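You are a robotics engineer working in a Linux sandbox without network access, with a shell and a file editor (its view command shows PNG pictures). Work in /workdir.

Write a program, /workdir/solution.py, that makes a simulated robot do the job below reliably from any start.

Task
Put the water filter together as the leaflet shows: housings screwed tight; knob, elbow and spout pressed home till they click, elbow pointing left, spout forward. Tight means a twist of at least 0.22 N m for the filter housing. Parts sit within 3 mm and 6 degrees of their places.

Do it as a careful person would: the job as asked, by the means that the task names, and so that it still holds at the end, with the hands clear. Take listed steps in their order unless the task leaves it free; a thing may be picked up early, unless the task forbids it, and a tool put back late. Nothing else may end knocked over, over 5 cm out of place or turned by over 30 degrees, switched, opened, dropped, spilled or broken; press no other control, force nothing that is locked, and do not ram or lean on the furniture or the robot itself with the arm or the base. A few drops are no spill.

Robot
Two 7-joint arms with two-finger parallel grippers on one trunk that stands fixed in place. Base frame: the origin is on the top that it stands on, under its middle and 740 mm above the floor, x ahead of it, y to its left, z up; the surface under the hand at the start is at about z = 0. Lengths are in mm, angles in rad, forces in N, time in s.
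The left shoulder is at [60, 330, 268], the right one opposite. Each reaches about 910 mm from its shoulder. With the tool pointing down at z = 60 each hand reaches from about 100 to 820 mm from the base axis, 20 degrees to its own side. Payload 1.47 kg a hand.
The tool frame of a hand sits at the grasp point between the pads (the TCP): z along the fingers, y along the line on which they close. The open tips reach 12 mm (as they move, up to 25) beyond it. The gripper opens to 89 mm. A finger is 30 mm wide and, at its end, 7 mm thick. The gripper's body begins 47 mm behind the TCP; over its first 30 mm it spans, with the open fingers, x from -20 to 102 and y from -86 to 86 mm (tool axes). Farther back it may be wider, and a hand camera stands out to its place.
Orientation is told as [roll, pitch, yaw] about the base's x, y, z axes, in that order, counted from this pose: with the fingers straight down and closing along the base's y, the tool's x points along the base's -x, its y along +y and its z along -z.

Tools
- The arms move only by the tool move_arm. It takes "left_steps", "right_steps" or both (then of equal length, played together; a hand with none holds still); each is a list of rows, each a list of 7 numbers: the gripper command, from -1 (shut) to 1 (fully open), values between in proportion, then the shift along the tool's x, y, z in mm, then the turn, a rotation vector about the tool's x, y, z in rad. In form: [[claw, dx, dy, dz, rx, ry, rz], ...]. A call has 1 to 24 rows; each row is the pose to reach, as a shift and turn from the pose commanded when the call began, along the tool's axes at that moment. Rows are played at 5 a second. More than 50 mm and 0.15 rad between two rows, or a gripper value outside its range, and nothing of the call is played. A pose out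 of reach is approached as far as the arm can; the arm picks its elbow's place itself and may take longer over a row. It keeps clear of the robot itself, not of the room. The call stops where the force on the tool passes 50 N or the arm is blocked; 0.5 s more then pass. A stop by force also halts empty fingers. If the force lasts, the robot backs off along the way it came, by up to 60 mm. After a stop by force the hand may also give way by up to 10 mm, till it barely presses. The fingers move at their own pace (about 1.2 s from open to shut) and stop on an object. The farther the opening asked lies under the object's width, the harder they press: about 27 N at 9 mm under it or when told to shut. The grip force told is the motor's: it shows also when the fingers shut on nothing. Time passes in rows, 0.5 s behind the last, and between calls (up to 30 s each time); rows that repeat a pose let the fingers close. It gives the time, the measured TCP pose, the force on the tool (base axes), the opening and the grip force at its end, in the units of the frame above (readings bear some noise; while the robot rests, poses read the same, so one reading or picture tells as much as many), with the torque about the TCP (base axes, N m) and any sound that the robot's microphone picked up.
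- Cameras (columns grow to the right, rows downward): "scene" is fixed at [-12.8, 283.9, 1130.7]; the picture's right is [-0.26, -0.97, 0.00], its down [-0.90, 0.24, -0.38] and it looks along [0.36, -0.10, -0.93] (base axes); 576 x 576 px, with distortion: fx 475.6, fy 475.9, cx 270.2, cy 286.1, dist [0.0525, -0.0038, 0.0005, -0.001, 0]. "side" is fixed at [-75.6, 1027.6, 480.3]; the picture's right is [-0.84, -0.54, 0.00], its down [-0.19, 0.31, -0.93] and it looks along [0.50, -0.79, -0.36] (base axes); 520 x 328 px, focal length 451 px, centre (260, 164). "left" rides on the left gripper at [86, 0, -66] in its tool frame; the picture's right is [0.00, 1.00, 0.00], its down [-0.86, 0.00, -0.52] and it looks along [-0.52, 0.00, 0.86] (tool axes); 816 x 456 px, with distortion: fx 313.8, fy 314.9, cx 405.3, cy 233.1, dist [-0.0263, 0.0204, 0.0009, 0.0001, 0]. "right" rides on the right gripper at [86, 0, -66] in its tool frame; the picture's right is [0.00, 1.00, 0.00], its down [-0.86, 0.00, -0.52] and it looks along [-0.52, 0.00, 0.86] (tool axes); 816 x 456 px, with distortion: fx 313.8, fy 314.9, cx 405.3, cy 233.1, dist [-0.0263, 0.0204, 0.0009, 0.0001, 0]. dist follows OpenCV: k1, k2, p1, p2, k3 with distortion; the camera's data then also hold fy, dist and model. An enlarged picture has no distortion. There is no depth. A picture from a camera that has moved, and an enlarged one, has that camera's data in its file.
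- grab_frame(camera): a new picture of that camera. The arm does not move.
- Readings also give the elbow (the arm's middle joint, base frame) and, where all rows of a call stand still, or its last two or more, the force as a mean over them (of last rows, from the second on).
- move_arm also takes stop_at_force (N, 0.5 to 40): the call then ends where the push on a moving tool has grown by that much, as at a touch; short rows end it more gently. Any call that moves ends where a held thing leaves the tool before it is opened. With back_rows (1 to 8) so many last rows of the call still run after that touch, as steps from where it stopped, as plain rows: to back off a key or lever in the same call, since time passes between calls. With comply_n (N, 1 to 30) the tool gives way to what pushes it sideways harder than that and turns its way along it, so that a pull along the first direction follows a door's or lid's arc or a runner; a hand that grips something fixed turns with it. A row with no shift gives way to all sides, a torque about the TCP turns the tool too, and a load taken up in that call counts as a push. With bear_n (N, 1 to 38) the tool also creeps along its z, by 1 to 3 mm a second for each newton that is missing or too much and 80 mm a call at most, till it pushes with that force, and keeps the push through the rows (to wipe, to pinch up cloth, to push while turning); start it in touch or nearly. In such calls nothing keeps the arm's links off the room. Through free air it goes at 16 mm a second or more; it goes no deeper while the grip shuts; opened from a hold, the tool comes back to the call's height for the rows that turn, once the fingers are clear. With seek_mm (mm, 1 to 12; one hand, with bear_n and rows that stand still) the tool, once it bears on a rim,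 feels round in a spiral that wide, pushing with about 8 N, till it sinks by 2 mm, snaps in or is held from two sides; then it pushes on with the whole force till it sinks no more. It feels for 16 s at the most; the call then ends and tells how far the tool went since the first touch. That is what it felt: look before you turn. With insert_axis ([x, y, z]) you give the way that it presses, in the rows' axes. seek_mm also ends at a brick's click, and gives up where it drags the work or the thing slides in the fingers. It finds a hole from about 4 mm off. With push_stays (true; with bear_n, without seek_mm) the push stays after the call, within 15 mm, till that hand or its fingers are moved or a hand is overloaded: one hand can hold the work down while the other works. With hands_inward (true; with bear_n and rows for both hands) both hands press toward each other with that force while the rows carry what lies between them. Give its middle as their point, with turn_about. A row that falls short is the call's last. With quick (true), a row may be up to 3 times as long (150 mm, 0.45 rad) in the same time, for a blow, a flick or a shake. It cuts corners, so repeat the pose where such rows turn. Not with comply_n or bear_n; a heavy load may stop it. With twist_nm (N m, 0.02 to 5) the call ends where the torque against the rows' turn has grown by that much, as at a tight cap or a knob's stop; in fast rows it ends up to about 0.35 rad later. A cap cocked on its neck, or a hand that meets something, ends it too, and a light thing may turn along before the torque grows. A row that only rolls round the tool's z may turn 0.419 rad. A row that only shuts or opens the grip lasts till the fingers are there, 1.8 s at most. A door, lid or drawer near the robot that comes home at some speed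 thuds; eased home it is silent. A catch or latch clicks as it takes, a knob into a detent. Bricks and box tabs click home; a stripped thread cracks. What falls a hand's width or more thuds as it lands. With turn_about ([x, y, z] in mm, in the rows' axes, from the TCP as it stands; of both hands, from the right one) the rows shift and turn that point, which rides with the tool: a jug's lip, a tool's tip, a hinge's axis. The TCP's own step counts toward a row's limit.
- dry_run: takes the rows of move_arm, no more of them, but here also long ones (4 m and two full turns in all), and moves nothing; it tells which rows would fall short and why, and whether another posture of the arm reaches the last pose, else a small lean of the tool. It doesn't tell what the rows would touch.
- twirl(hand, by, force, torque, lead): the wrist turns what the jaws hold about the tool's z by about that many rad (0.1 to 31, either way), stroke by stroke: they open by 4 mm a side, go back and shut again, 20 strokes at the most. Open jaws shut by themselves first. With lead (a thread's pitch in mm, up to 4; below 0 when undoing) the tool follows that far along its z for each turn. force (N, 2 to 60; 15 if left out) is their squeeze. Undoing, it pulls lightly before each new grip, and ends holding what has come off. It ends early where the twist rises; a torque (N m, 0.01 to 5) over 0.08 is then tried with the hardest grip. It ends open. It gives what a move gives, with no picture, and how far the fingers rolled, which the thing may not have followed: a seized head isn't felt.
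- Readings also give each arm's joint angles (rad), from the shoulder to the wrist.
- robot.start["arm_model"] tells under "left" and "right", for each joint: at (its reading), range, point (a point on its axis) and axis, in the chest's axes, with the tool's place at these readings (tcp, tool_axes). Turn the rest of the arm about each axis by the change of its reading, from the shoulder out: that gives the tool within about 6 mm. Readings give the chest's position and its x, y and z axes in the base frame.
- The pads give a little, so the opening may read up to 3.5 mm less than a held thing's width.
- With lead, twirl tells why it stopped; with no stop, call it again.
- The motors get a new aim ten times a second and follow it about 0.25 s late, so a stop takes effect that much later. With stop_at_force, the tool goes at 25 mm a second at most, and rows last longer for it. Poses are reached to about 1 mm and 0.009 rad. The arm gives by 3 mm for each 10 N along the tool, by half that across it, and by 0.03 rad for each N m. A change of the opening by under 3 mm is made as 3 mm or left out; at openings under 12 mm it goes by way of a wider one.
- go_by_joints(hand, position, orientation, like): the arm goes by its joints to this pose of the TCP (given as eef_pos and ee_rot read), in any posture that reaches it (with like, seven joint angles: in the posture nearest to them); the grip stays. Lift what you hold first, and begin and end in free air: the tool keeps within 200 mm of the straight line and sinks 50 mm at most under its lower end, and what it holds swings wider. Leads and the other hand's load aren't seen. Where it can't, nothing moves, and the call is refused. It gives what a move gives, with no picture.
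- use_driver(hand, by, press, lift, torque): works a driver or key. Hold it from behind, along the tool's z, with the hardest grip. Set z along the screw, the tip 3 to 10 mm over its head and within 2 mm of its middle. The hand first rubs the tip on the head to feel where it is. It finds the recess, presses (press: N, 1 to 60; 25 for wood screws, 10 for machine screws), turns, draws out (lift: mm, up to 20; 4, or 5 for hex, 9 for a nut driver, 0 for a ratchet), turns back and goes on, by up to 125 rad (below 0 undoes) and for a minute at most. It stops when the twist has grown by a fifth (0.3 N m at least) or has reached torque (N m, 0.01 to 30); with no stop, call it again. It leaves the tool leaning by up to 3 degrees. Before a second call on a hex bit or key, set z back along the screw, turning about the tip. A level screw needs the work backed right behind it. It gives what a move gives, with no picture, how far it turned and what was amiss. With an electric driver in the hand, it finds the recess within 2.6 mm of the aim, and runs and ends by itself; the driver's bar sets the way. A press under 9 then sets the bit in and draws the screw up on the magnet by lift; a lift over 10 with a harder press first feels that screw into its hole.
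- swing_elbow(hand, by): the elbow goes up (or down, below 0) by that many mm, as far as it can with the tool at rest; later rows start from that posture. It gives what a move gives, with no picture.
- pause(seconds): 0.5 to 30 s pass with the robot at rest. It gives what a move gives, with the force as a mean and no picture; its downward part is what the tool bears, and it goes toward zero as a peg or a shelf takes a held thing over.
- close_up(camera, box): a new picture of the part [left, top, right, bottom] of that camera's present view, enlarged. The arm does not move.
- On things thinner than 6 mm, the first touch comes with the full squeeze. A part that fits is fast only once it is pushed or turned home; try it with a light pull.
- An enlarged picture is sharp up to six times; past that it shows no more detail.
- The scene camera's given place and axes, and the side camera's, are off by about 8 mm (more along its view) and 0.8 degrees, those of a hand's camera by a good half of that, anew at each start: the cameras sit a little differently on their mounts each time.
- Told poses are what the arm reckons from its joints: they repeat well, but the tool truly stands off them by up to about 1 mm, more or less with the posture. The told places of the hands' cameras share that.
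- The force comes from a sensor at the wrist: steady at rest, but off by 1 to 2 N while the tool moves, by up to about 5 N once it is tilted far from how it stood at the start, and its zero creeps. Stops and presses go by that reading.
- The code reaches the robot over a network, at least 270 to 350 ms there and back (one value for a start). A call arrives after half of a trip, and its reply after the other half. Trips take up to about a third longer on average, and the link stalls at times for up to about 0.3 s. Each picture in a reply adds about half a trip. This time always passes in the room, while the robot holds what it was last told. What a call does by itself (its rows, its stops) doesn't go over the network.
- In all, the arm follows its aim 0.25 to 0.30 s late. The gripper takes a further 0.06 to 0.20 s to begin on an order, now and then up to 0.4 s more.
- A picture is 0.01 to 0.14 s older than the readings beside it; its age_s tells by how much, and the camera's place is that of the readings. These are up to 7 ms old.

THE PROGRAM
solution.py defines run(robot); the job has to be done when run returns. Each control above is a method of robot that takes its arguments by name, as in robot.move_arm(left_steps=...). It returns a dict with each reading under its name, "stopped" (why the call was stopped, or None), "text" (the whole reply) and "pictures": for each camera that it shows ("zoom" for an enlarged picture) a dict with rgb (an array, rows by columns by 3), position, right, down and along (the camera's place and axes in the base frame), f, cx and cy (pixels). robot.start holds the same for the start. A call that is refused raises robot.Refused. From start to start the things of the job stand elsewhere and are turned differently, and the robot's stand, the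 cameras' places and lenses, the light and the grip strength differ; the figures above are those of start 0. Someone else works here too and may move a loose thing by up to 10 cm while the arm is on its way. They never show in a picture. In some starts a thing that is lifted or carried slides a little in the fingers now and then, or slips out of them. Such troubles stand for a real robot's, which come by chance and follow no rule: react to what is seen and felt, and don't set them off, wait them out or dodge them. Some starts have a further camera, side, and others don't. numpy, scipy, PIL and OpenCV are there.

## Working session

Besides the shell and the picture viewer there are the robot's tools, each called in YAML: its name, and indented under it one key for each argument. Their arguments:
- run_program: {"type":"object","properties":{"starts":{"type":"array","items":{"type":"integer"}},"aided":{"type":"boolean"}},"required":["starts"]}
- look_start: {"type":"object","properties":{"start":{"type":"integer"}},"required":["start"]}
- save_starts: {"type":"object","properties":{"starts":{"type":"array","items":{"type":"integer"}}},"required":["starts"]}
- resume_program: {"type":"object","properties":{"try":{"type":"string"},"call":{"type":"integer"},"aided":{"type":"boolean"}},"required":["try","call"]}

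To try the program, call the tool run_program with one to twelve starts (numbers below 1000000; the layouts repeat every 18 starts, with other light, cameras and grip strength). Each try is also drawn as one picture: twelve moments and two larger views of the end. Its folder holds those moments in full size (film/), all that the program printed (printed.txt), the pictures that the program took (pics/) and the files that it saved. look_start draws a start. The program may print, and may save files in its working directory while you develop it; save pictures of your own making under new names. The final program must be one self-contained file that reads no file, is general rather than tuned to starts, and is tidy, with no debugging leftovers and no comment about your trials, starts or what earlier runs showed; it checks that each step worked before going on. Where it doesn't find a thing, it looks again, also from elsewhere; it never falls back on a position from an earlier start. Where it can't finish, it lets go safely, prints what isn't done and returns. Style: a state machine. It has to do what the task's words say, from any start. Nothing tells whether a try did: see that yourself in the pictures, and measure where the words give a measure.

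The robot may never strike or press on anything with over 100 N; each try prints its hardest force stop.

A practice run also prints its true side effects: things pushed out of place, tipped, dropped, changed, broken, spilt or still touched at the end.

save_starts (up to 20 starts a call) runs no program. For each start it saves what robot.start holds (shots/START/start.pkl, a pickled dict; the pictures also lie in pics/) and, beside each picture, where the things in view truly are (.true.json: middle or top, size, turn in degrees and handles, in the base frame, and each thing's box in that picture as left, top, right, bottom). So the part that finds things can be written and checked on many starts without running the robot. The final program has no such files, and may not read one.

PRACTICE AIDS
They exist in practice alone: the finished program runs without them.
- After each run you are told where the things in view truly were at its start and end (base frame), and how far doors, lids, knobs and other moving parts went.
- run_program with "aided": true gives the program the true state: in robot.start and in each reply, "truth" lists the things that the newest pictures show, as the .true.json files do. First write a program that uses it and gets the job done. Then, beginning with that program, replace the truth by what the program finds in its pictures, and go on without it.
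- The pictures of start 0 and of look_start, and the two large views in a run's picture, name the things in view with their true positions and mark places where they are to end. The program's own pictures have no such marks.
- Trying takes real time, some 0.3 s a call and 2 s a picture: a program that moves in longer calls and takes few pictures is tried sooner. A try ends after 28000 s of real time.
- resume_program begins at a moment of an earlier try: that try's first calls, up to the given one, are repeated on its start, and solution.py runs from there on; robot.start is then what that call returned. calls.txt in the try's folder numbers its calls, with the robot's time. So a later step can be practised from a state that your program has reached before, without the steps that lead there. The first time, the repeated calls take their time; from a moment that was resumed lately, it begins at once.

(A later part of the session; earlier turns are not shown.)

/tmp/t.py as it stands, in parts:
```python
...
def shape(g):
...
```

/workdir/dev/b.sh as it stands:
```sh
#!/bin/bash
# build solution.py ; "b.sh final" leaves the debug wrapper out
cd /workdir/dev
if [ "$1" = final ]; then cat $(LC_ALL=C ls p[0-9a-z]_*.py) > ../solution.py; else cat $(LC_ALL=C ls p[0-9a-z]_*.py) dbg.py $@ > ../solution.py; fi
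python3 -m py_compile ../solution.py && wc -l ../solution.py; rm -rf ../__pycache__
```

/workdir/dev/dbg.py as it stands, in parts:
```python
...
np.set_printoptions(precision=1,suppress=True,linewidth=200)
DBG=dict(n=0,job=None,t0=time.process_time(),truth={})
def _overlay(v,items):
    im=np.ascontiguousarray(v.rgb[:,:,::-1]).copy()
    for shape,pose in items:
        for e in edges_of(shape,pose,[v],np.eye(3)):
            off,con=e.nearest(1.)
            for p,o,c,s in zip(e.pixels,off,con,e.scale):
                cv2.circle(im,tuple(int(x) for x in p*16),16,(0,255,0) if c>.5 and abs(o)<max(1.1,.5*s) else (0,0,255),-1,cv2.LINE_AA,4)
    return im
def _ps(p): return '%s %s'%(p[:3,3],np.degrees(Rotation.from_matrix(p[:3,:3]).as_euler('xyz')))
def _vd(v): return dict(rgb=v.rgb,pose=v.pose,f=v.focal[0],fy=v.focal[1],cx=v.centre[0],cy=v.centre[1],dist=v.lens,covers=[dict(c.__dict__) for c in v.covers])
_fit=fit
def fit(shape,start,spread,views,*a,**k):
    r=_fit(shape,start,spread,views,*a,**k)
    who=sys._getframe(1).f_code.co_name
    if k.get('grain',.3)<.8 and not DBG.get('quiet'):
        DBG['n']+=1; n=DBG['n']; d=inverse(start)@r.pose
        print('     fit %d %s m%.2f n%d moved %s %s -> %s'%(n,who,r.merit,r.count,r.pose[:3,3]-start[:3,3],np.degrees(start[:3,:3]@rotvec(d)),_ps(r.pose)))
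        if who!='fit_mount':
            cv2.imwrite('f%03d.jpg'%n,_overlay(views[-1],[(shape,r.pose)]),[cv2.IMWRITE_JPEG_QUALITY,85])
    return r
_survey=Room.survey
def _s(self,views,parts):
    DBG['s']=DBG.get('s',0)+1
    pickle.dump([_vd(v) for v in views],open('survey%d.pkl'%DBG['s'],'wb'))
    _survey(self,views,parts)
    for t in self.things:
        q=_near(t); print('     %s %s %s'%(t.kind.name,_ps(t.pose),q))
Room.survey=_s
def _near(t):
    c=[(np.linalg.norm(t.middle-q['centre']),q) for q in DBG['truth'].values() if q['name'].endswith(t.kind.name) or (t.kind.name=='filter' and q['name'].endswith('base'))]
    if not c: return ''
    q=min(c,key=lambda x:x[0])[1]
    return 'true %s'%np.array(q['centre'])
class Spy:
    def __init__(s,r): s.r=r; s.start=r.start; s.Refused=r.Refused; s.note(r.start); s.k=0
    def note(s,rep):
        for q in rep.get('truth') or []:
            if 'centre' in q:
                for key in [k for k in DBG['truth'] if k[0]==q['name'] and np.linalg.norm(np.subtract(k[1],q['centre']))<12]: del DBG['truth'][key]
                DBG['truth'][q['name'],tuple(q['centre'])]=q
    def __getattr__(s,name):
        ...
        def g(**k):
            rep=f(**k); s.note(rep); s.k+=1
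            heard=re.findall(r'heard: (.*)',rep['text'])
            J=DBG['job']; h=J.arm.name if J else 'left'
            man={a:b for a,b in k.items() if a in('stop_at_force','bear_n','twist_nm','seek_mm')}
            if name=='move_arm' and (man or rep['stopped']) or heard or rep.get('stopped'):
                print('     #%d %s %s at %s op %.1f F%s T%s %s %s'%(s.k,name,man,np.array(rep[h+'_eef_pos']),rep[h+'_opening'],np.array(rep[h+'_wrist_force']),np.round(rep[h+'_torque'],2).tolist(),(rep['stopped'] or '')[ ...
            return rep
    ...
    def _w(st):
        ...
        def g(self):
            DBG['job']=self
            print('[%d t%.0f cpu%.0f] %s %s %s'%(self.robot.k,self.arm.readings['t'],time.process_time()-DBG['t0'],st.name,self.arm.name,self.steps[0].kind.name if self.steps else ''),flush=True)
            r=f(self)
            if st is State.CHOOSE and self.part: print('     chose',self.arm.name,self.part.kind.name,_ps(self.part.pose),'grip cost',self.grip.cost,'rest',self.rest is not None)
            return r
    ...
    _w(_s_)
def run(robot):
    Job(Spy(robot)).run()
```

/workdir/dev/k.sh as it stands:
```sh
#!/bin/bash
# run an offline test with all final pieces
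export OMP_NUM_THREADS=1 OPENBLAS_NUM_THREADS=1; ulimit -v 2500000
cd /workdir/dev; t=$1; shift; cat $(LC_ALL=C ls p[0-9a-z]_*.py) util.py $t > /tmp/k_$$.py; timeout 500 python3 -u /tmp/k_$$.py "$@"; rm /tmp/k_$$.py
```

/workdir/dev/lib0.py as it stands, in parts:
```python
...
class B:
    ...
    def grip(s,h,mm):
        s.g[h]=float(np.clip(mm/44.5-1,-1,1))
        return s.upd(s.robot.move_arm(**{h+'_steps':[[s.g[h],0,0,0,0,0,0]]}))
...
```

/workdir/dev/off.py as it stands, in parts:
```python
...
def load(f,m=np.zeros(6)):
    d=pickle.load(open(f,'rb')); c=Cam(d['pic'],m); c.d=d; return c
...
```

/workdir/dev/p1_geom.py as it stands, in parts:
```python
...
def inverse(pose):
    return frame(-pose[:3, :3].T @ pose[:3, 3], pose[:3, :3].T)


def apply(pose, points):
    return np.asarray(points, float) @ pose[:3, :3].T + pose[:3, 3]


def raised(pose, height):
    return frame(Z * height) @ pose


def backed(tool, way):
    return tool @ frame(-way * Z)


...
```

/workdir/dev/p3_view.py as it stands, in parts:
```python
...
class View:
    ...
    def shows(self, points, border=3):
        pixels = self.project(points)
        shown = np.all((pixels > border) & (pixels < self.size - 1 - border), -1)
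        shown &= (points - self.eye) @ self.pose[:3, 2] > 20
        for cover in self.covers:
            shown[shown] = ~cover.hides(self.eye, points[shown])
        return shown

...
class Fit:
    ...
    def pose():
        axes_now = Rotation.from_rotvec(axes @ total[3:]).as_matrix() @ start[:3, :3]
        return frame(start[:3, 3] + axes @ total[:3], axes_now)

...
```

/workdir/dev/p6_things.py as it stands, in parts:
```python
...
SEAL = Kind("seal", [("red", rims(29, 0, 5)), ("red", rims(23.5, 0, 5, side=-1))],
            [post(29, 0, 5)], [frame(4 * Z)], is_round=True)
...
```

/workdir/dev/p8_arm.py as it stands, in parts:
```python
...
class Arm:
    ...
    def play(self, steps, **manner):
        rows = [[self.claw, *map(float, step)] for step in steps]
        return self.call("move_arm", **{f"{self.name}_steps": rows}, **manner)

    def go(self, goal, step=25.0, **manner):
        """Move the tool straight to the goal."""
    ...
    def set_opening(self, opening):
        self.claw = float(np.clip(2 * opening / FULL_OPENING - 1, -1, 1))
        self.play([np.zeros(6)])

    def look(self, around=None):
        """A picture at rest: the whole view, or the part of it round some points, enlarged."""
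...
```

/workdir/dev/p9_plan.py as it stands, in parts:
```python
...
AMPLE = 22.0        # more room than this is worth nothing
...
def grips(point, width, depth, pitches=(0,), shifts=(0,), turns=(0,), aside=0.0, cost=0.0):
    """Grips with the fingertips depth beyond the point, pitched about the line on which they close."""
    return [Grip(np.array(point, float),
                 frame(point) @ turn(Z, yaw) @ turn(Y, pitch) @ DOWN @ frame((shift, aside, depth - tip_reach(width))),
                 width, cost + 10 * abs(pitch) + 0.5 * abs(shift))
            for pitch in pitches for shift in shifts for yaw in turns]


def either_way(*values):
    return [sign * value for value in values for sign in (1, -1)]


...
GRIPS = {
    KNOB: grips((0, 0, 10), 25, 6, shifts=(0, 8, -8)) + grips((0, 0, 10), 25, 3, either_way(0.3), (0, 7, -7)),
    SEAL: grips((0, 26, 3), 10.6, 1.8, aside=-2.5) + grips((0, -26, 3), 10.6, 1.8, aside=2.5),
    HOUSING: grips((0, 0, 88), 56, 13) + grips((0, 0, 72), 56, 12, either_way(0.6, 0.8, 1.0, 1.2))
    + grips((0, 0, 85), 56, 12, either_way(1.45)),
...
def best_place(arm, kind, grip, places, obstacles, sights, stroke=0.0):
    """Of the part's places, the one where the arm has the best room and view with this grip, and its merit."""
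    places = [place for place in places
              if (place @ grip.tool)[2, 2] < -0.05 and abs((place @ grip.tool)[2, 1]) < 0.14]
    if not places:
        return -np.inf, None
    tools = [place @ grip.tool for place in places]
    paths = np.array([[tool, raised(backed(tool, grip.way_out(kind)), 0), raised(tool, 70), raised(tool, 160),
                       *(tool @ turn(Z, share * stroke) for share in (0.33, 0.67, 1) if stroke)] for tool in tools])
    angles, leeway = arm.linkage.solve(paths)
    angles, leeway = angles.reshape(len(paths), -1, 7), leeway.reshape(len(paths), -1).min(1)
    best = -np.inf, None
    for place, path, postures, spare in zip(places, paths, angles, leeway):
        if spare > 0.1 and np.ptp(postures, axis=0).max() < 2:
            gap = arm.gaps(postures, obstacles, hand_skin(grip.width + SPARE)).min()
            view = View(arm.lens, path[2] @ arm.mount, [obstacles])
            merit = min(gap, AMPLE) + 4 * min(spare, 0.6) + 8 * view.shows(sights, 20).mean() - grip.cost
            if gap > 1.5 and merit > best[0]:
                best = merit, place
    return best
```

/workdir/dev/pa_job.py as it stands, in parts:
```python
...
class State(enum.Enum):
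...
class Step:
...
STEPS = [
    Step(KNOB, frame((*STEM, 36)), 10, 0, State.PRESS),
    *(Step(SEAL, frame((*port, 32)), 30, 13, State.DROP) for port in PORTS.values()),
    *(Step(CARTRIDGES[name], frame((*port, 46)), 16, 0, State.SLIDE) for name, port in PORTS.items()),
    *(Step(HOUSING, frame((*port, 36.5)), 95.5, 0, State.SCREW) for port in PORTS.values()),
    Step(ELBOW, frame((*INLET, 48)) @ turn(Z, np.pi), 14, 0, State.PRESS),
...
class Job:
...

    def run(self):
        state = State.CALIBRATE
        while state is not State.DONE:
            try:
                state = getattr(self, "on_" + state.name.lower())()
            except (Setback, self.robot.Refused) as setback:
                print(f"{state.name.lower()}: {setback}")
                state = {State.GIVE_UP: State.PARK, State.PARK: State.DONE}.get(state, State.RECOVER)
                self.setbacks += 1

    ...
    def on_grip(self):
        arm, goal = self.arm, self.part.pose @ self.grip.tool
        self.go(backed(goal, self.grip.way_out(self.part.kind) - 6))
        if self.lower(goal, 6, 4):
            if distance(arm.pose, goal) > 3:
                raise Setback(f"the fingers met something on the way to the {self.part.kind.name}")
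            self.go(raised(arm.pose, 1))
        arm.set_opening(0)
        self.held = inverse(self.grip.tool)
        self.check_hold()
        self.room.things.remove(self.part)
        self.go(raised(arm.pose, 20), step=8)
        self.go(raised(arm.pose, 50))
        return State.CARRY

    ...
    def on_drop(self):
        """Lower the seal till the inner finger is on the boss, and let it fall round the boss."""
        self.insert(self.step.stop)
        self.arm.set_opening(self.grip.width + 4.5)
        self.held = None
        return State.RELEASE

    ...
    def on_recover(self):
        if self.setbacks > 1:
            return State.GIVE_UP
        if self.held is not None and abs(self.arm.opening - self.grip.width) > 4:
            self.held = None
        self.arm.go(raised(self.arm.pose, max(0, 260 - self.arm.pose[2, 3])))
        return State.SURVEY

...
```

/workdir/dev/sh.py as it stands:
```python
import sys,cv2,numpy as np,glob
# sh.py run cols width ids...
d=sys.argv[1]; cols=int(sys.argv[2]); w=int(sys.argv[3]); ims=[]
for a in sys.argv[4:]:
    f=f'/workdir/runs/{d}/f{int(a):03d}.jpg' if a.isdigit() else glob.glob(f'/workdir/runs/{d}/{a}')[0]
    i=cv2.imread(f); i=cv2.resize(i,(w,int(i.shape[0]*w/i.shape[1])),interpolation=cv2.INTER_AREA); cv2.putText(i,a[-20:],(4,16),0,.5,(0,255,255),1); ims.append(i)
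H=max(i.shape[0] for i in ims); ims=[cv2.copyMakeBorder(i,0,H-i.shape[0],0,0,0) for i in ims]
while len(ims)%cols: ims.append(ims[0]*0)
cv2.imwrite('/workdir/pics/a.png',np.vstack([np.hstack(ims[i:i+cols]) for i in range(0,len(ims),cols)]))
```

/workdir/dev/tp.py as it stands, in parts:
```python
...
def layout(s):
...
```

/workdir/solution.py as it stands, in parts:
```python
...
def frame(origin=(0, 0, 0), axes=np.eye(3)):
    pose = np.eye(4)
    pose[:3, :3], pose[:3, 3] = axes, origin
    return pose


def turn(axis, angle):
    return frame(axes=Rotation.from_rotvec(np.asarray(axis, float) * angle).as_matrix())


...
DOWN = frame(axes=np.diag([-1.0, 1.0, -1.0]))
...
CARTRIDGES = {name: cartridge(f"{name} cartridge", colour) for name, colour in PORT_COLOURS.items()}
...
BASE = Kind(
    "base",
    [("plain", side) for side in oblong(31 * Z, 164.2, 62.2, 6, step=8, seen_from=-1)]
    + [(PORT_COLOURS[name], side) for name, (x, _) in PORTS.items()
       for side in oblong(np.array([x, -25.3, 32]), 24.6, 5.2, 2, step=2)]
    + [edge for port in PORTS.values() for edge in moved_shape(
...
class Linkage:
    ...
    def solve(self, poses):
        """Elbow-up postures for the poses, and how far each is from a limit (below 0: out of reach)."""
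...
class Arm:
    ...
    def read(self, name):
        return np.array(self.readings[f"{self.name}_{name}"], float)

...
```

View /workdir/pics/a.png

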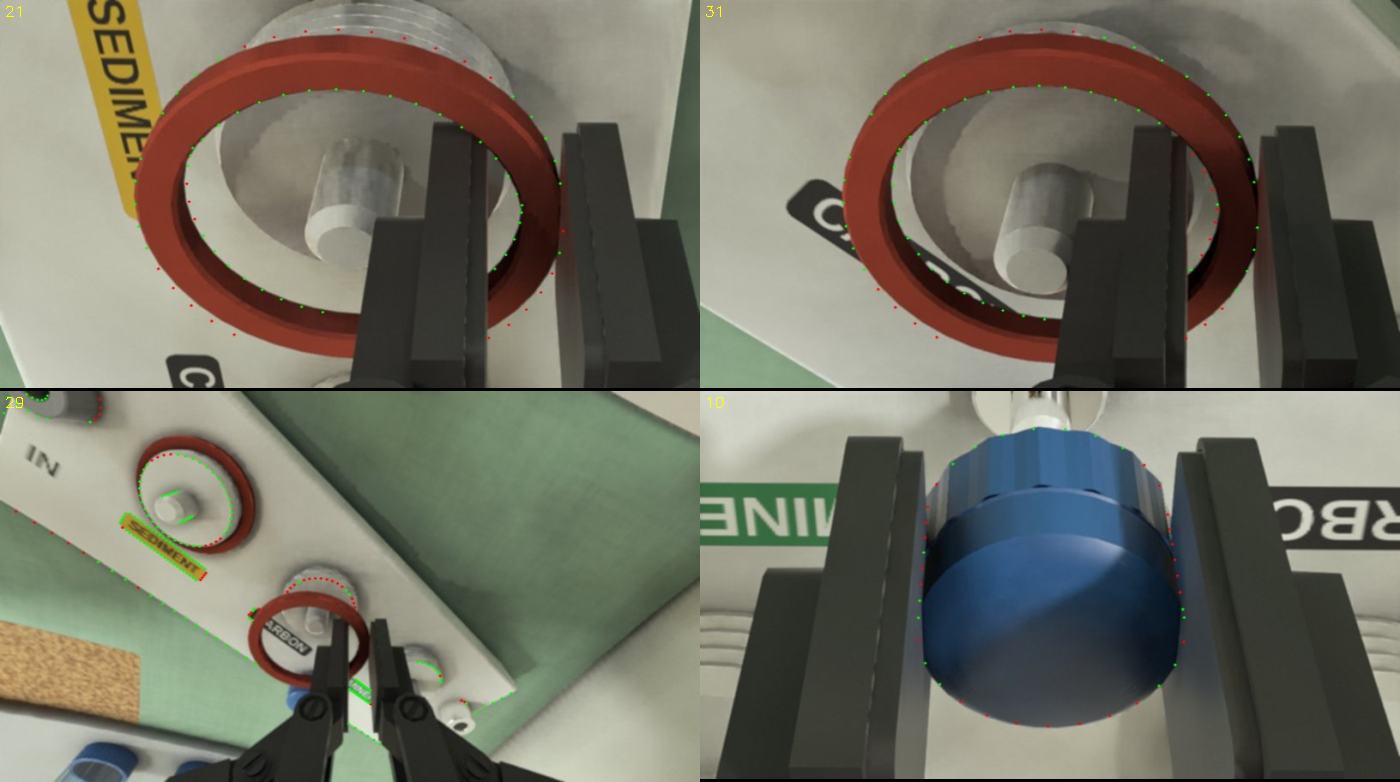

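```bash
cd /workdir/dev; python3 - <<'EOF'
s=open('dbg.py').read()
s=s.replace("DBG=dict(n=0,job=None,t0=time.process_time(),truth={})\n","""DBG=dict(n=0,job=None,t0=time.process_time(),truth={})
_print=print; _log=open('log.txt','w')
def print(*a,**k):
    k.pop('flush',None); _print(*a,file=_log,flush=True,**k)
    if a and isinstance(a[0],str) and not a[0].startswith((' ','[')): _print('%s#%d'%(DBG['job'].steps[0].kind.name[:4] if DBG['job'] and DBG['job'].steps else '',DBG['job'].robot.k if DBG['job'] else 0),*[str(x)[:90] for x in a])
import io,base64,zlib,os
os.makedirs('ck',exist_ok=True)
def _names():
    N={k:v for k,v in globals().items() if isinstance(v,Kind)}
    N.update({'c'+k:v for k,v in CARTRIDGES.items()}); N.update({'step%d'%i:v for i,v in enumerate(STEPS)})
    return N
class _P(pickle.Pickler):
    def persistent_id(s,o):
        if isinstance(o,Spy): return 'robot'
        if isinstance(o,(Kind,Step)):
            for k,v in _names().items():
                if v is o: return k
            return 'asm%d'%(len(STEPS)-len(DBG['job'].steps))
        if isinstance(o,View): return 'none'
        if isinstance(o,np.ndarray) and o.ndim==3 and o.dtype==np.uint8: return 'img%d,%d'%o.shape[:2]
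class _U(pickle.Unpickler):
    def find_class(s,m,n): return globals()[n] if n in globals() and isinstance(globals()[n],type) and not m.startswith(('numpy','builtins')) else super().find_class(m,n)
    def persistent_load(s,k):
        if k=='robot': return s.robot
        if k=='none': return None
        if k.startswith('img'): return np.zeros((*map(int,k[3:].split(',')),3),np.uint8)
        if k.startswith('asm'):
            if not hasattr(s,'asm'): s.asm=functools.reduce(with_part,STEPS[:int(k[3:])],BASE)
            return s.asm
        return _names()[k]
import types
_m=types.ModuleType('solmod'); sys.modules['solmod']=_m
for _k,_v in list(globals().items()):
    if isinstance(_v,type) and _v.__module__==__name__: _v.__module__='solmod'; setattr(_m,_k,_v)
def _save(job,st):
    try:
        b=io.BytesIO(); _P(b).dump((job,st.name)); open('ck/%d_%s.pkl'%(job.robot.k,st.name),'wb').write(zlib.compress(b.getvalue()))
    except Exception as e: print('     ck failed',e)
def _load(data,robot):
    u=_U(io.BytesIO(zlib.decompress(data))); u.robot=robot; return u.load()
""")
s=s.replace("rep=f(**k); s.note(rep); s.k+=1","s.k+=1; rep=f(**k); s.note(rep)")
s=s.replace("            r=f(self)\n","            _save(self,st); r=f(self)\n")
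s=s.replace("""def run(robot):
    Job(Spy(robot)).run()
""","""CK=None; EXP=None
def run(robot):
    spy=Spy(robot)
    if CK is None: return Job(spy).run()
    spy.k=CK[0]; job,st=_load(base64.b64decode(CK[1]),spy); DBG['job']=job
    job.arm.readings.update({k:v for k,v in robot.start.items() if k!='pictures'})
    if EXP: return EXP(job)
    job.run(State[st])
""")
open('dbg.py','w').write(s)
s=open('pa_job.py').read()
s=s.replace("""    def run(self):
        state = State.CALIBRATE
""","""    def run(self, state=State.CALIBRATE):
""")
open('pa_job.py','w').write(s)
EOF
cat > ck.sh <<'EOF'
#!/bin/bash
# ck.sh run call_STATE [experiment.py] : build solution.py that resumes from a checkpoint
cd /workdir/dev; f=$(ls ../runs/$1/ck/$2*.pkl | head -1); echo $f
echo "CK=(${2%%_*},'$(base64 -w0 $f)')" > /tmp/ck_data.py; ./b.sh /tmp/ck_data.py $3
EOF
chmod +x ck.sh
cat > t10.py <<'EOF'
exec(open('tp.py').read().split("if __name__")[0])
J=layout(9); a=J.arms[0]
print(a.linkage.low,a.linkage.high); print(a.linkage.points); 
for r in (100,130,160,190,220,260):
  for z in (35,105,195,260):
    out=[]
    for yaw in (0,1.5,-1.5):
        p=frame((60+r*.8,330+r*.6,z))@turn(Z,.64+yaw+np.pi)@DOWN
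        q,l=a.linkage.solve(p); out.append('%.2f'%l[0])
    print(r,z,out,q[0])
EOF
./k.sh t10.py
```

```text
[-3.05 -2.02 -3.05 -0.05 -3.05 -1.66 -3.05] [3.05 2.06 3.05 3.16 3.05 3.11 3.05]
[[ 60.1 330.1 267.9]
 [ 60.1 330.1 267.9]
 [ 27.  527.3 482.1]
 [ 70.2 509.  505.7]
 [343.8 289.7 524.6]
 [343.8 289.7 524.6]
 [397.4 235.7 427.7]]
100 35 ['-1.00', '-1.00', '-1.00'] [-0.64  2.09  0.   -3.13  0.   -2.61 -1.5 ]
100 105 ['-1.00', '-1.00', '-1.00'] [-0.64 -2.1   0.   -3.13 -0.    1.91 -1.5 ]
100 195 ['0.14', '0.14', '0.14'] [-0.64 -1.65  0.    3.02 -0.    1.77 -1.5 ]
100 260 ['0.36', '0.36', '0.36'] [-0.64 -1.49  0.    2.8  -0.    1.83 -1.5 ]
130 35 ['-1.00', '-1.00', '-1.00'] [-0.64 -2.05  0.   -3.13 -0.    1.68 -1.5 ]
130 105 ['-1.00', '-1.00', '-1.00'] [-0.64 -1.65  0.   -3.13 -0.    1.51 -1.5 ]
130 195 ['0.16', '0.16', '0.16'] [-0.64 -1.46  0.    3.   -0.    1.61 -1.5 ]
130 260 ['0.37', '0.37', '0.37'] [-0.64 -1.35  0.    2.78 -0.    1.71 -1.5 ]
160 35 ['-1.00', '-1.00', '-1.00'] [-0.64 -1.17  0.   -3.13 -0.    0.93 -1.5 ]
160 105 ['-1.00', '-1.00', '-1.00'] [-0.64 -1.27  0.   -3.13 -0.    1.2  -1.5 ]
160 195 ['0.20', '0.20', '0.20'] [-0.64 -1.28  0.    2.96 -0.    1.46 -1.5 ]
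160 260 ['0.40', '0.40', '0.40'] [-0.64 -1.21  0.    2.76 -0.    1.6  -1.5 ]
190 35 ['-1.00', '-1.00', '-1.00'] [-0.64 -0.64  0.   -3.13 -0.    0.55 -1.5 ]
190 105 ['0.03', '0.03', '0.03'] [-0.64 -0.99  0.    3.13 -0.    1.   -1.5 ]
190 195 ['0.25', '0.25', '0.25'] [-0.64 -1.1   0.    2.91 -0.    1.33 -1.5 ]
190 260 ['0.44', '0.44', '0.44'] [-0.64 -1.08  0.    2.72 -0.    1.5  -1.5 ]
220 35 ['0.04', '0.04', '0.04'] [-0.64 -0.43  0.    3.12 -0.    0.45 -1.5 ]
220 105 ['0.11', '0.11', '0.11'] [-0.64 -0.78  0.    3.05 -0.    0.87 -1.5 ]
220 195 ['0.31', '0.31', '0.31'] [-0.64 -0.94  0.    2.85 -0.    1.23 -1.5 ]
220 260 ['0.49', '0.49', '0.49'] [-0.64 -0.94  0.    2.67 -0.    1.42 -1.5 ]
260 35 ['0.17', '0.17', '0.17'] [-0.64 -0.26  0.    2.99  0.    0.41 -1.5 ]
260 105 ['0.23', '0.23', '0.23'] [-0.64 -0.55  0.    2.93 -0.    0.77 -1.5 ]
260 195 ['0.40', '0.40', '0.40'] [-0.64 -0.74  0.    2.76 -0.    1.12 -1.5 ]
260 260 ['0.57', '0.57', '0.57'] [-0.64 -0.77  0.    2.59 -0.    1.33 -1.5 ]
```

```bash
cd /workdir/dev; python3 - <<'EOF'
s=open('p9_plan.py').read()
s=s.replace("    SEAL: grips((0, 26, 3), 10.6, 1.8, aside=-2.5) + grips((0, -26, 3), 10.6, 1.8, aside=2.5),\n",
"    SEAL: grips((0, 0, 3), 56, 2) + grips((0, 0, 3), 56, 1, (0.2,), (-9, 9)) + grips((0, 0, 3), 56, 1, (-0.2,), (-9, 9)),\n")
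s=s.replace("grips((0, 0, 10), 25, 3, either_way(0.3), (0, 7, -7)),","grips((0, 0, 10), 25, 3, either_way(0.3, 0.5), (0, 7, -7)),")
s=s.replace("""            merit = min(gap, AMPLE) + 4 * min(spare, 0.6) + 8 * view.shows(sights, 20).mean() - grip.cost
""","""            merit = min(gap, AMPLE) + 4 * min(spare, 0.6) + 8 * view.shows(sights, 20).mean() - grip.cost
            merit -= max(0, -arm.side * path[0, 1, 3]) / 25
""")
open('p9_plan.py','w').write(s)
s=open('pa_job.py').read()
s=s.replace("""        arm.set_opening(0)
        self.held = inverse(self.grip.tool)
""","""        arm.set_opening(self.grip.width if self.part.kind is SEAL else 0)
        self.held = inverse(self.grip.tool)
""")
s=s.replace("Step(SEAL, frame((*port, 32)), 30, 13, State.DROP)","Step(SEAL, frame((*port, 32)), 30, 3, State.DROP)")
s=s.replace("""        self.arm.set_opening(self.grip.width + 4.5)
        self.held = None
""","")
s=s.replace("if self.setbacks > 1:","if self.setbacks > 0:")
open('pa_job.py','w').write(s)
EOF
./b.sh
```

```text
1607 ../solution.py
```

run_program:
  starts: [5,8]
  aided: true

```text
start 5: the program ran to its end; ended at 124 s after 73 calls; force stops 0; side effects: none; picture: runs/018_start5/film.png
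truly, at the start (base frame, mm): water filter base middle [486.0, -234.0, 31.0], turned -24.0 degrees; rubber seal middle [262.0, 97.0, 15.0], turned -3.0 degrees; sediment cartridge middle [457.0, -23.0, 47.0], turned -3.0 degrees; rubber seal middle [362.0, 92.0, 15.0], turned -3.0 degrees; carbon cartridge middle [300.0, -7.0, 47.0], turned -92.0 degrees; rubber seal middle [462.0, 87.0, 15.0], turned -3.0 degrees; mineral cartridge middle [357.0, -18.0, 47.0], turned -3.0 degrees; filter housing middle [95.0, -482.0, 28.0], turned -112.0 degrees; filter housing middle [340.0, -525.0, 57.0], turned 0.0 degrees; filter housing middle [440.0, -525.0, 57.0], turned 0.0 degrees; filter spout middle [440.0, -651.0, 88.0], turned 0.0 degrees; inlet elbow middle [340.0, -628.0, 28.0], turned 90.0 degrees; flow knob middle [242.0, -539.0, 13.0], turned -141.0 degrees; water filter leaflet middle [640.0, 145.0, 133.0], turned -90.0 degrees; cartridge tray middle [359.0, 37.0, 6.0], turned -93.0 degrees; checked napkin middle [130.0, -919.0, 17.0], its own corners [[77.0, -916.0, 25.0], [139.0, -1007.0, 3.0], [106.0, -961.0, 32.0], [70.0, -808.0, 3.0]], 19% lying open
truly, at the end (base frame, mm): water filter base middle [486.0, -234.0, 31.0], turned -24.0 degrees; rubber seal middle [262.0, 97.0, 15.0], turned -3.0 degrees; sediment cartridge middle [457.0, -23.0, 47.0], turned -3.0 degrees; rubber seal middle [362.0, 92.0, 15.0], turned -3.0 degrees; carbon cartridge middle [300.0, -7.0, 47.0], turned -92.0 degrees; rubber seal middle [462.0, 87.0, 15.0], turned -3.0 degrees; mineral cartridge middle [357.0, -18.0, 47.0], turned -3.0 degrees; filter housing middle [95.0, -482.0, 28.0], turned -112.0 degrees; filter housing middle [340.0, -525.0, 57.0], turned 0.0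 degrees; filter housing middle [440.0, -525.0, 57.0], turned 0.0 degrees; filter spout middle [440.0, -651.0, 88.0], turned 0.0 degrees; inlet elbow middle [340.0, -628.0, 28.0], turned 90.0 degrees; flow knob middle [236.0, -602.0, 13.0], turned -142.0 degrees; housing tray middle [340.0, -580.0, 10.0], turned -90.0 degrees; checked napkin middle [130.0, -919.0, 17.0], its own corners [[77.0, -916.0, 25.0], [139.0, -1007.0, 3.0], [106.0, -961.0, 32.0], [70.0, -808.0, 3.0]], 19% lying open
knob#73 approach: the knob is not where it was
knob#73 Not done: knob, seal, seal, seal, sediment cartridge, carbon cartridge, mineral cartridge, housing,

start 8: the program ran to its end; ended at 205 s after 115 calls; force stops 0; side effects: none; picture: runs/018_start8/film.png
truly, at the start (base frame, mm): water filter base middle [497.0, -94.0, 31.0], turned 159.0 degrees; rubber seal middle [238.0, 329.0, 15.0], turned 8.0 degrees; sediment cartridge middle [452.0, 250.0, 47.0], turned 8.0 degrees; rubber seal middle [337.0, 344.0, 15.0], turned 8.0 degrees; carbon cartridge middle [244.0, 259.0, 47.0], turned 36.0 degrees; rubber seal middle [436.0, 358.0, 15.0], turned 8.0 degrees; mineral cartridge middle [353.0, 235.0, 47.0], turned 8.0 degrees; filter housing middle [243.0, -288.0, 57.0], turned -70.0 degrees; filter housing middle [354.0, -346.0, 57.0], turned -13.0 degrees; filter housing middle [452.0, -368.0, 57.0], turned -13.0 degrees; filter spout middle [424.0, -491.0, 88.0], turned -13.0 degrees; inlet elbow middle [332.0, -447.0, 28.0], turned 77.0 degrees; flow knob middle [200.0, -395.0, 13.0], turned -107.0 degrees; cartridge tray middle [345.0, 290.0, 6.0], turned -82.0 degrees; water filter leaflet middle [643.0, 334.0, 133.0], turned -90.0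 degrees; housing tray middle [342.0, -400.0, 10.0], turned -103.0 degrees
truly, at the end (base frame, mm): water filter base middle [497.0, -94.0, 31.0], turned 159.0 degrees; rubber seal middle [239.0, 330.0, 15.0], turned 8.0 degrees; sediment cartridge middle [452.0, 250.0, 47.0], turned 8.0 degrees; rubber seal middle [337.0, 344.0, 15.0], turned 8.0 degrees; carbon cartridge middle [244.0, 259.0, 47.0], turned 36.0 degrees; rubber seal middle [436.0, 358.0, 15.0], turned 8.0 degrees; mineral cartridge middle [353.0, 235.0, 47.0], turned 8.0 degrees; filter housing middle [243.0, -288.0, 57.0], turned -70.0 degrees; filter housing middle [354.0, -346.0, 57.0], turned -13.0 degrees; filter housing middle [452.0, -368.0, 57.0], turned -13.0 degrees; filter spout middle [424.0, -491.0, 88.0], turned -13.0 degrees; inlet elbow middle [332.0, -447.0, 28.0], turned 77.0 degrees; flow knob middle [474.0, -35.0, 45.0], turned -37.0 degrees; cartridge tray middle [345.0, 290.0, 6.0], turned -82.0 degrees; water filter leaflet middle [643.0, 334.0, 133.0], turned -90.0 degrees
seal#115 carry: the right arm has no clear way
seal#115 Not done: seal, seal, seal, sediment cartridge, carbon cartridge, mineral cartridge, housing, housin
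```

```bash
cd /workdir/runs; sed -n '/MAKE_ROOM/,$p' 018_start8/log.txt | cut -c1-200; ls 018_start8 018_start8/ck | tr '\n' ' '
```

```text
[67 t103 cpu25] MAKE_ROOM left knob
[67 t103 cpu25] CHOOSE left knob
     chose right knob [ 198.3 -396.5    3. ] [   0.     0.1 -180. ] grip cost 8.5 rest False
[67 t103 cpu26] APPROACH right knob
     fit 3 find_again m0.45 n27 moved [1.4 1.2 0.5] [-0.  -0.1 -0. ] -> [ 199.6 -395.2    3.5] [   0.1    0.2 -180. ]
     fit 4 find_again m0.51 n51 moved [0.8 0.2 1.5] [ 0. -0.  0.] -> [ 200.4 -395.1    5. ] [   0.     0.2 -180. ]
[74 t137 cpu26] GRIP right knob
     #76 move_arm {'stop_at_force': 6} at [ 205.  -395.5   37.6] op 39.2 F[-0.6  0.   0.7] T[0.0, -0.14, 0.01]  
[79 t145 cpu26] CARRY right knob
[81 t150 cpu26] ALIGN right knob
     fit 5 find_again m0.80 n325 moved [-1.6  0.1 -0.6] [ 0.1 -0.1  0.2] -> [496.8 -94.2  -0.6] [ -0.1   0.  159.3]
     fit 6 find_again m0.80 n336 moved [-0.1  0.2 -0.5] [ 0.1 -0.1  0. ] -> [496.7 -94.   -0.5] [ -0.1   0.  159.4]
     fit 7 measure_hold m0.29 n20 moved [-0.  -0.1  0.2] [ 0.6 -0.3  0. ] -> [475.3 -34.6 110.7] [   0.1    0.4 -110.9]
     fit 8 find_again m0.83 n584 moved [ 0.   0.  -0.5] [ 0.2 -0.1  0. ] -> [496.7 -93.9  -0.5] [ -0.2   0.  159.4]
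     fit 9 find_again m0.83 n585 moved [ 0.  -0.  -0.5] [ 0.2 -0.1 -0. ] -> [496.7 -93.9  -0.5] [ -0.2   0.  159.4]
     fit 10 measure_hold m0.31 n21 moved [-0.  -0.1  0.2] [ 0.4 -0.2  0. ] -> [473.7 -35.3  67.8] [   0.2    1.  -110.5]
[91 t161 cpu27] PRESS right knob
     #92 move_arm {'stop_at_force': 5} at [475.5 -30.3  78.4] op 24.8 F[0.1 0.3 0.6] T[0.03, -0.04, 0.03] stopped in row 5 (right hand): the force on the tool changed by as muc 
     fit 11 measure_hold m0.25 n18 moved [-0.  -0.1 -0. ] [ 0.4 -0.2  0. ] -> [473.5 -35.2  56.6] [   0.1    0.6 -110.5]
     #95 move_arm {'bear_n': 9, 'seek_mm': 4} at [476.  -30.1  70.4] op 24.8 F[-0.6  0.6  2. ] T[-0.01, -0.06, 0.05] stopped in row 2 (right hand): it sank and bears again, or is held fro 
     #96 move_arm {'stop_at_force': 6} at [476.3 -30.   70.4] op 24.8 F[-0.7  0.   1.3] T[-0.02, -0.08, 0.05]  
     #97 move_arm {'stop_at_force': 16} at [476.4 -29.2  70.7] op 24.8 F[-0.9 -0.2  1.8] T[-0.01, -0.02, 0.03] stopped in row 8 (right hand): the force on the tool changed by as muc 
     #98 move_arm {'stop_at_force': 24} at [476.2 -29.   68.3] op 24.8 F[ 0.5  0.7 -0.1] T[0.02, -0.02, 0.04] stopped in row 12 (right hand): the force on the tool changed by as mu ['snap']
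[98 t174 cpu27] RELEASE right knob
[101 t179 cpu27] VERIFY right knob
     fit 12 find_again m0.56 n32 moved [ 0.3 -0.1  0.2] [-0.1  0.6  0. ] -> [473.7 -35.2  35.9] [  0.1  -0.5 159.4]
[103 t180 cpu27] CHOOSE right seal
     chose right seal [238.1 330.    8.5] [  -0.     0.4 -120. ] grip cost 0.0 rest False
[103 t180 cpu31] APPROACH right seal
     fit 13 find_again m0.69 n73 moved [-0.6 -1.3  0.7] [-0.   0.1  0. ] -> [237.5 328.7   9.2] [  -0.1    0.4 -120. ]
     fit 14 find_again m0.62 n123 moved [0.1 0.2 2.3] [0.2 0.  0. ] -> [237.6 328.9  11.5] [  -0.2    0.5 -120. ]
[110 t196 cpu31] GRIP right seal
     #112 move_arm {'stop_at_force': 6} at [236.2 328.3  32.5] op 69.6 F[ 0.1 -0.3  0.6] T[0.04, 0.01, 0.01]  
[115 t205 cpu31] CARRY right seal
carry: the right arm has no clear way
[115 t205 cpu32] RECOVER right seal
[115 t205 cpu32] GIVE_UP right seal
Not done: seal, seal, seal, sediment cartridge, carbon cartridge, mineral cartridge, housing, housing, housing, elbow, spout
018_start8: calls.txt ck f003.jpg f004.jpg f005.jpg f006.jpg f007.jpg f008.jpg f009.jpg f010.jpg f011.jpg f012.jpg f013.jpg f014.jpg film film.png log.txt pics printed.txt solution.py survey1.pkl  018_start8/ck: 0_CALIBRATE.pkl 101_VERIFY.pkl 103_APPROACH.pkl 103_CHOOSE.pkl 110_GRIP.pkl 115_CARRY.pkl 115_GIVE_UP.pkl 115_RECOVER.pkl 29_SURVEY.pkl 67_APPROACH.pkl 67_CHOOSE.pkl 67_MAKE_ROOM.pkl 74_GRIP.pkl 79_CARRY.pkl 81_ALIGN.pkl 91_PRESS.pkl 98_RELEASE.pkl 
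```

View /workdir/runs/018_start8/film.png

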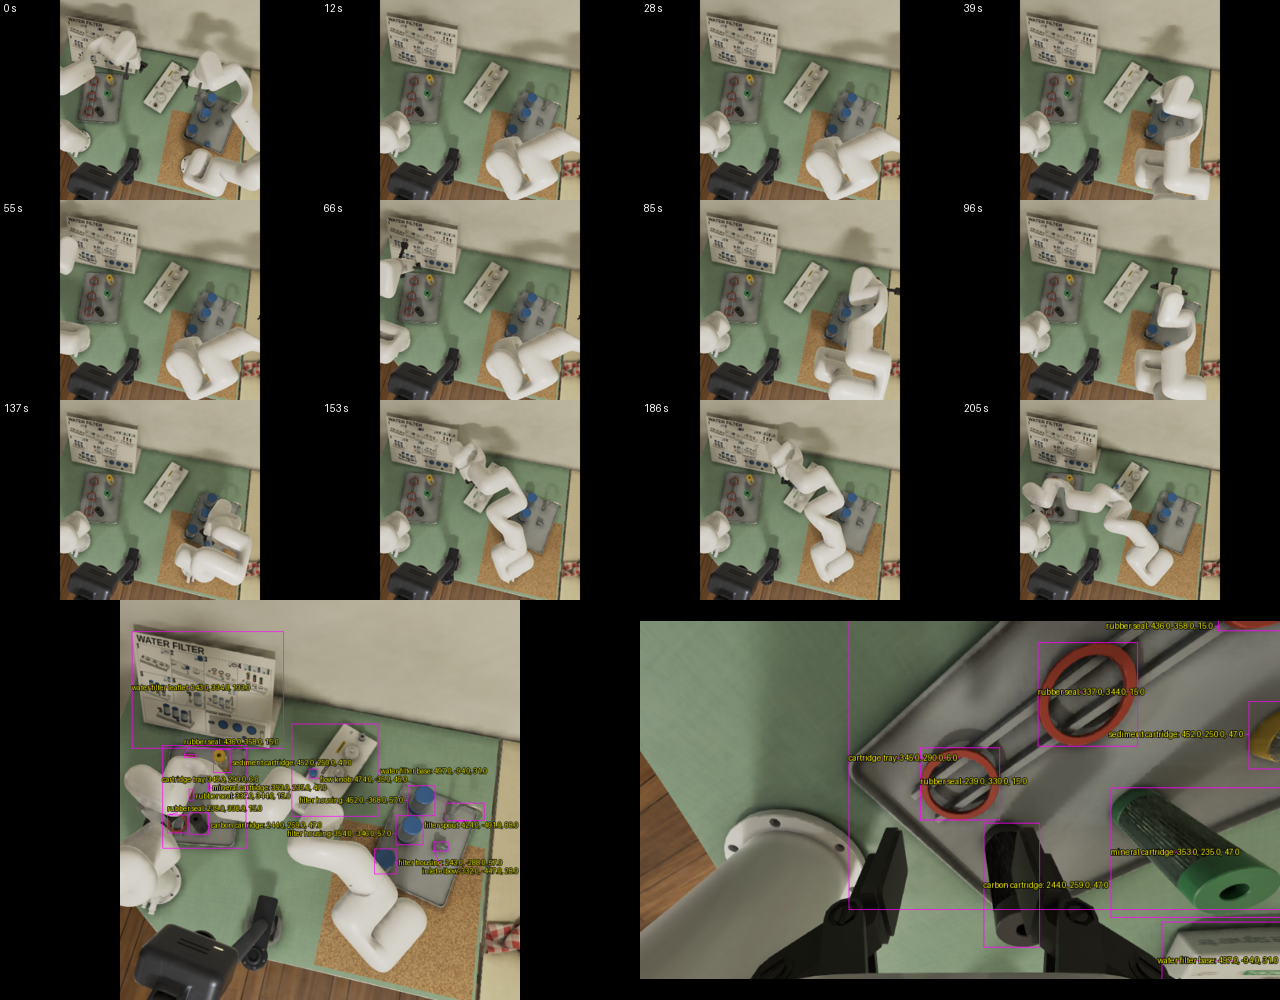

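```bash
cd /workdir/dev; cat >> dbg.py <<'EOF'
def snap(job,name,around=None):
    v=job.arm.look(around); cv2.imwrite('%s.jpg'%name,v.rgb[:,:,::-1]); return v
def show(job,tag=''):
    a=job.arm; print(tag,'at',a.pose[:3,3],'op',a.opening,'gf',a.read('gripper_force'),'F',a.read('wrist_force'),'T',a.read('torque').round(2).tolist(),a.sounds)
EOF
cat > x1.py <<'EOF'
def EXP(J):
    a=J.arm; goal=raised(J.part.pose@J.grip.tool,1.2)
    J.go(backed(goal,15)); a.go(goal,4); show(J,'down'); a.go(goal,4); show(J,'again'); print('goal',goal[:3,3])
    ring=apply(inverse(a.pose),J.part.skin)
    for w in (56,53,50,46):
        a.set_opening(70); a.set_opening(w); show(J,'w%d'%w); snap(J,'w%d'%w,apply(a.pose,ring))
        a.go(raised(goal,8),4); show(J,' up'); snap(J,'u%d'%w,apply(a.pose,ring)); a.go(goal,4)
EOF
./ck.sh 018_start8 110_GRIP x1.py
```

```text
../runs/018_start8/ck/110_GRIP.pkl
1619 ../solution.py
```

resume_program:
  try: "018_start8"
  call: 110

```text
start 8: the program ran to its end; ended at 243 s after 35 calls; force stops 0; side effects: wf seal0 is still touched; picture: runs/019_start8/film.png
truly, at the start (base frame, mm): water filter base middle [497.0, -94.0, 31.0], turned 159.0 degrees; rubber seal middle [238.0, 329.0, 15.0], turned 8.0 degrees; sediment cartridge middle [452.0, 250.0, 47.0], turned 8.0 degrees; rubber seal middle [337.0, 344.0, 15.0], turned 8.0 degrees; carbon cartridge middle [244.0, 259.0, 47.0], turned 36.0 degrees; rubber seal middle [436.0, 358.0, 15.0], turned 8.0 degrees; mineral cartridge middle [353.0, 235.0, 47.0], turned 8.0 degrees; filter housing middle [243.0, -288.0, 57.0], turned -70.0 degrees; filter housing middle [354.0, -346.0, 57.0], turned -13.0 degrees; filter housing middle [452.0, -368.0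, 57.0], turned -13.0 degrees; filter spout middle [424.0, -491.0, 88.0], turned -13.0 degrees; inlet elbow middle [332.0, -447.0, 28.0], turned 77.0 degrees; flow knob middle [200.0, -395.0, 13.0], turned -107.0 degrees; cartridge tray middle [345.0, 290.0, 6.0], turned -82.0 degrees; water filter leaflet middle [643.0, 334.0, 133.0], turned -90.0 degrees; housing tray middle [342.0, -400.0, 10.0], turned -103.0 degrees
truly, at the end (base frame, mm): water filter base middle [497.0, -94.0, 31.0], turned 159.0 degrees; rubber seal middle [238.0, 331.0, 14.0], turned 6.0 degrees; sediment cartridge middle [452.0, 250.0, 47.0], turned 8.0 degrees; rubber seal middle [337.0, 344.0, 15.0], turned 8.0 degrees; carbon cartridge middle [244.0, 259.0, 47.0], turned 36.0 degrees; rubber seal middle [436.0, 358.0, 15.0], turned 8.0 degrees; mineral cartridge middle [353.0, 235.0, 47.0], turned 8.0 degrees; filter housing middle [243.0, -288.0, 57.0], turned -70.0 degrees; filter housing middle [354.0, -346.0, 57.0], turned -13.0 degrees; filter housing middle [452.0, -368.0, 57.0], turned -13.0 degrees; filter spout middle [424.0, -491.0, 88.0], turned -13.0 degrees; inlet elbow middle [332.0, -447.0, 28.0], turned 77.0 degrees; flow knob middle [474.0, -35.0, 45.0], turned -37.0 degrees; cartridge tray middle [345.0, 290.0, 6.0], turned -82.0 degrees; water filter leaflet middle [643.0, 334.0, 133.0], turned -90.0 degrees
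seal#112 down at [236.9 328.7  35.4] op 69.6 gf 0.2 F [-0.2 -0.2  0.6] T [0.02, -0.03, 0.0] []
seal#113 again at [237.6 328.4  34.4] op 69.6 gf 0.1 F [0.3 0.1 0.6] T [-0.01, 0.04, 0.01] []
seal#113 goal [237.6 328.6  35.2]
seal#115 w56 at [237.8 328.4  34.6] op 56.0 gf 1.4 F [-0.3 -0.1  1.1] T [0.01, -0.02, 0.01] []
seal#123 w53 at [237.7 329.4  39.1] op 52.8 gf 0.0 F [ 0.6 -0.1  2.7] T [0.0, -0.02, 0.01] []
seal#131 w50 at [237.5 328.2  39.7] op 50.0 gf 0.1 F [ 0.7 -0.2  1.5] T [0.04, -0.03, 0.02] []
seal#139 w46 at [237.5 329.4  40.3] op 46.3 gf 0.7 F [-0.7 -0.7  2.7] T [-0.02, -0.12, 0.0] []
```

```bash
cd /workdir/dev; sed -i "s/not a\[0\].startswith((' ','\[')): _print/not a[0].startswith((' ','[')) and not EXP: _print/" dbg.py; cat ../runs/019_start8/log.txt | cut -c1-170; python3 sh.py 019_start8 3 460 w56.jpg u56.jpg w53.jpg u53.jpg w50.jpg u50.jpg
```

```text
down at [236.9 328.7  35.4] op 69.6 gf 0.2 F [-0.2 -0.2  0.6] T [0.02, -0.03, 0.0] []
again at [237.6 328.4  34.4] op 69.6 gf 0.1 F [0.3 0.1 0.6] T [-0.01, 0.04, 0.01] []
goal [237.6 328.6  35.2]
w56 at [237.8 328.4  34.6] op 56.0 gf 1.4 F [-0.3 -0.1  1.1] T [0.01, -0.02, 0.01] []
 up at [238.  328.8  44.1] op 55.6 gf 0.0 F [ 0.1 -0.3  0.8] T [0.04, 0.0, 0.01] []
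w53 at [237.7 329.4  39.1] op 52.8 gf 0.0 F [ 0.6 -0.1  2.7] T [0.0, -0.02, 0.01] []
 up at [236.6 328.   39.4] op 52.8 gf 0.5 F [-0.6  0.7  1.5] T [0.0, -0.06, 0.02] []
w50 at [237.5 328.2  39.7] op 50.0 gf 0.1 F [ 0.7 -0.2  1.5] T [0.04, -0.03, 0.02] []
 up at [237.6 328.8  39.8] op 50.4 gf 1.1 F [-0.1 -1.9  3.3] T [-0.09, -0.12, -0.03] []
w46 at [237.5 329.4  40.3] op 46.3 gf 0.7 F [-0.7 -0.7  2.7] T [-0.02, -0.12, 0.0] []
 up at [237.6 329.1  40.3] op 46.3 gf 0.9 F [-0.9  0.1  5.4] T [-0.07, -0.12, -0.02] []
```

View /workdir/pics/a.png

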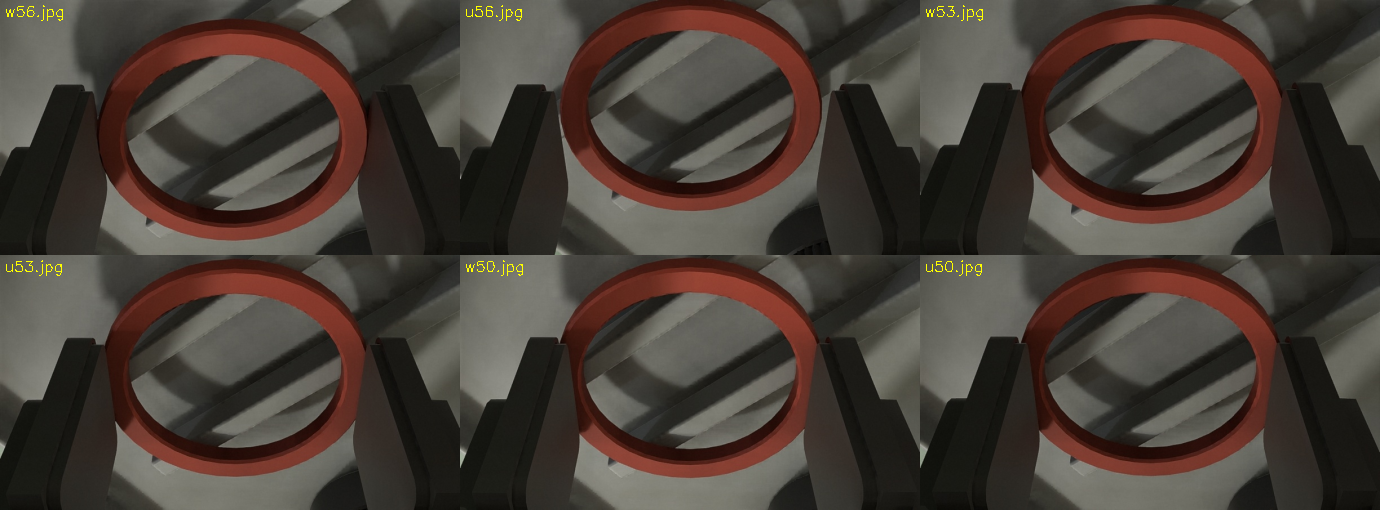

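```bash
cd /workdir/dev; cat > x1.py <<'EOF'
def EXP(J):
    a=J.arm; goal=raised(J.part.pose@J.grip.tool,1.2)
    J.go(backed(goal,15)); a.go(goal,4); show(J,'down')
    ring=apply(inverse(a.pose),J.part.skin)
    for w in (55,53,50):
        a.set_opening(w); show(J,'w%d'%w); snap(J,'w%d'%w,apply(a.pose,ring))
        a.play([(0,0,-4,0,0,0),(0,0,-8,0,0,0)]); show(J,' up'); snap(J,'u%d'%w,apply(a.pose,ring)); a.set_opening(70);  a.play([(0,0,4,0,0,0),(0,0,8,0,0,0)])
EOF
./ck.sh 018_start8 110_GRIP x1.py
```

```text
../runs/018_start8/ck/110_GRIP.pkl
1619 ../solution.py
```

resume_program:
  try: "018_start8"
  call: 110

```text
start 8: the program ran to its end; ended at 230 s after 26 calls; force stops 0; side effects: none; picture: runs/020_start8/film.png
truly, at the start (base frame, mm): water filter base middle [497.0, -94.0, 31.0], turned 159.0 degrees; rubber seal middle [238.0, 329.0, 15.0], turned 8.0 degrees; sediment cartridge middle [452.0, 250.0, 47.0], turned 8.0 degrees; rubber seal middle [337.0, 344.0, 15.0], turned 8.0 degrees; carbon cartridge middle [244.0, 259.0, 47.0], turned 36.0 degrees; rubber seal middle [436.0, 358.0, 15.0], turned 8.0 degrees; mineral cartridge middle [353.0, 235.0, 47.0], turned 8.0 degrees; filter housing middle [243.0, -288.0, 57.0], turned -70.0 degrees; filter housing middle [354.0, -346.0, 57.0], turned -13.0 degrees; filter housing middle [452.0, -368.0, 57.0], turned -13.0 degrees; filter spout middle [424.0, -491.0, 88.0], turned -13.0 degrees; inlet elbow middle [332.0, -447.0, 28.0], turned 77.0 degrees; flow knob middle [200.0, -395.0, 13.0], turned -107.0 degrees; cartridge tray middle [345.0, 290.0, 6.0], turned -82.0 degrees; water filter leaflet middle [643.0, 334.0, 133.0], turned -90.0 degrees; housing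 tray middle [342.0, -400.0, 10.0], turned -103.0 degrees
truly, at the end (base frame, mm): water filter base middle [497.0, -94.0, 31.0], turned 159.0 degrees; rubber seal middle [239.0, 329.0, 15.0], turned 6.0 degrees; sediment cartridge middle [452.0, 250.0, 47.0], turned 8.0 degrees; rubber seal middle [337.0, 344.0, 15.0], turned 8.0 degrees; carbon cartridge middle [244.0, 259.0, 47.0], turned 36.0 degrees; rubber seal middle [436.0, 358.0, 15.0], turned 8.0 degrees; mineral cartridge middle [353.0, 235.0, 47.0], turned 8.0 degrees; filter housing middle [243.0, -288.0, 57.0], turned -70.0 degrees; filter housing middle [354.0, -346.0, 57.0], turned -13.0 degrees; filter housing middle [452.0, -368.0, 57.0], turned -13.0 degrees; filter spout middle [424.0, -491.0, 88.0], turned -13.0 degrees; inlet elbow middle [332.0, -447.0, 28.0], turned 77.0 degrees; flow knob middle [474.0, -35.0, 45.0], turned -37.0 degrees; cartridge tray middle [345.0, 290.0, 6.0], turned -82.0 degrees; water filter leaflet middle [643.0, 334.0, 133.0], turned -90.0 degrees
```

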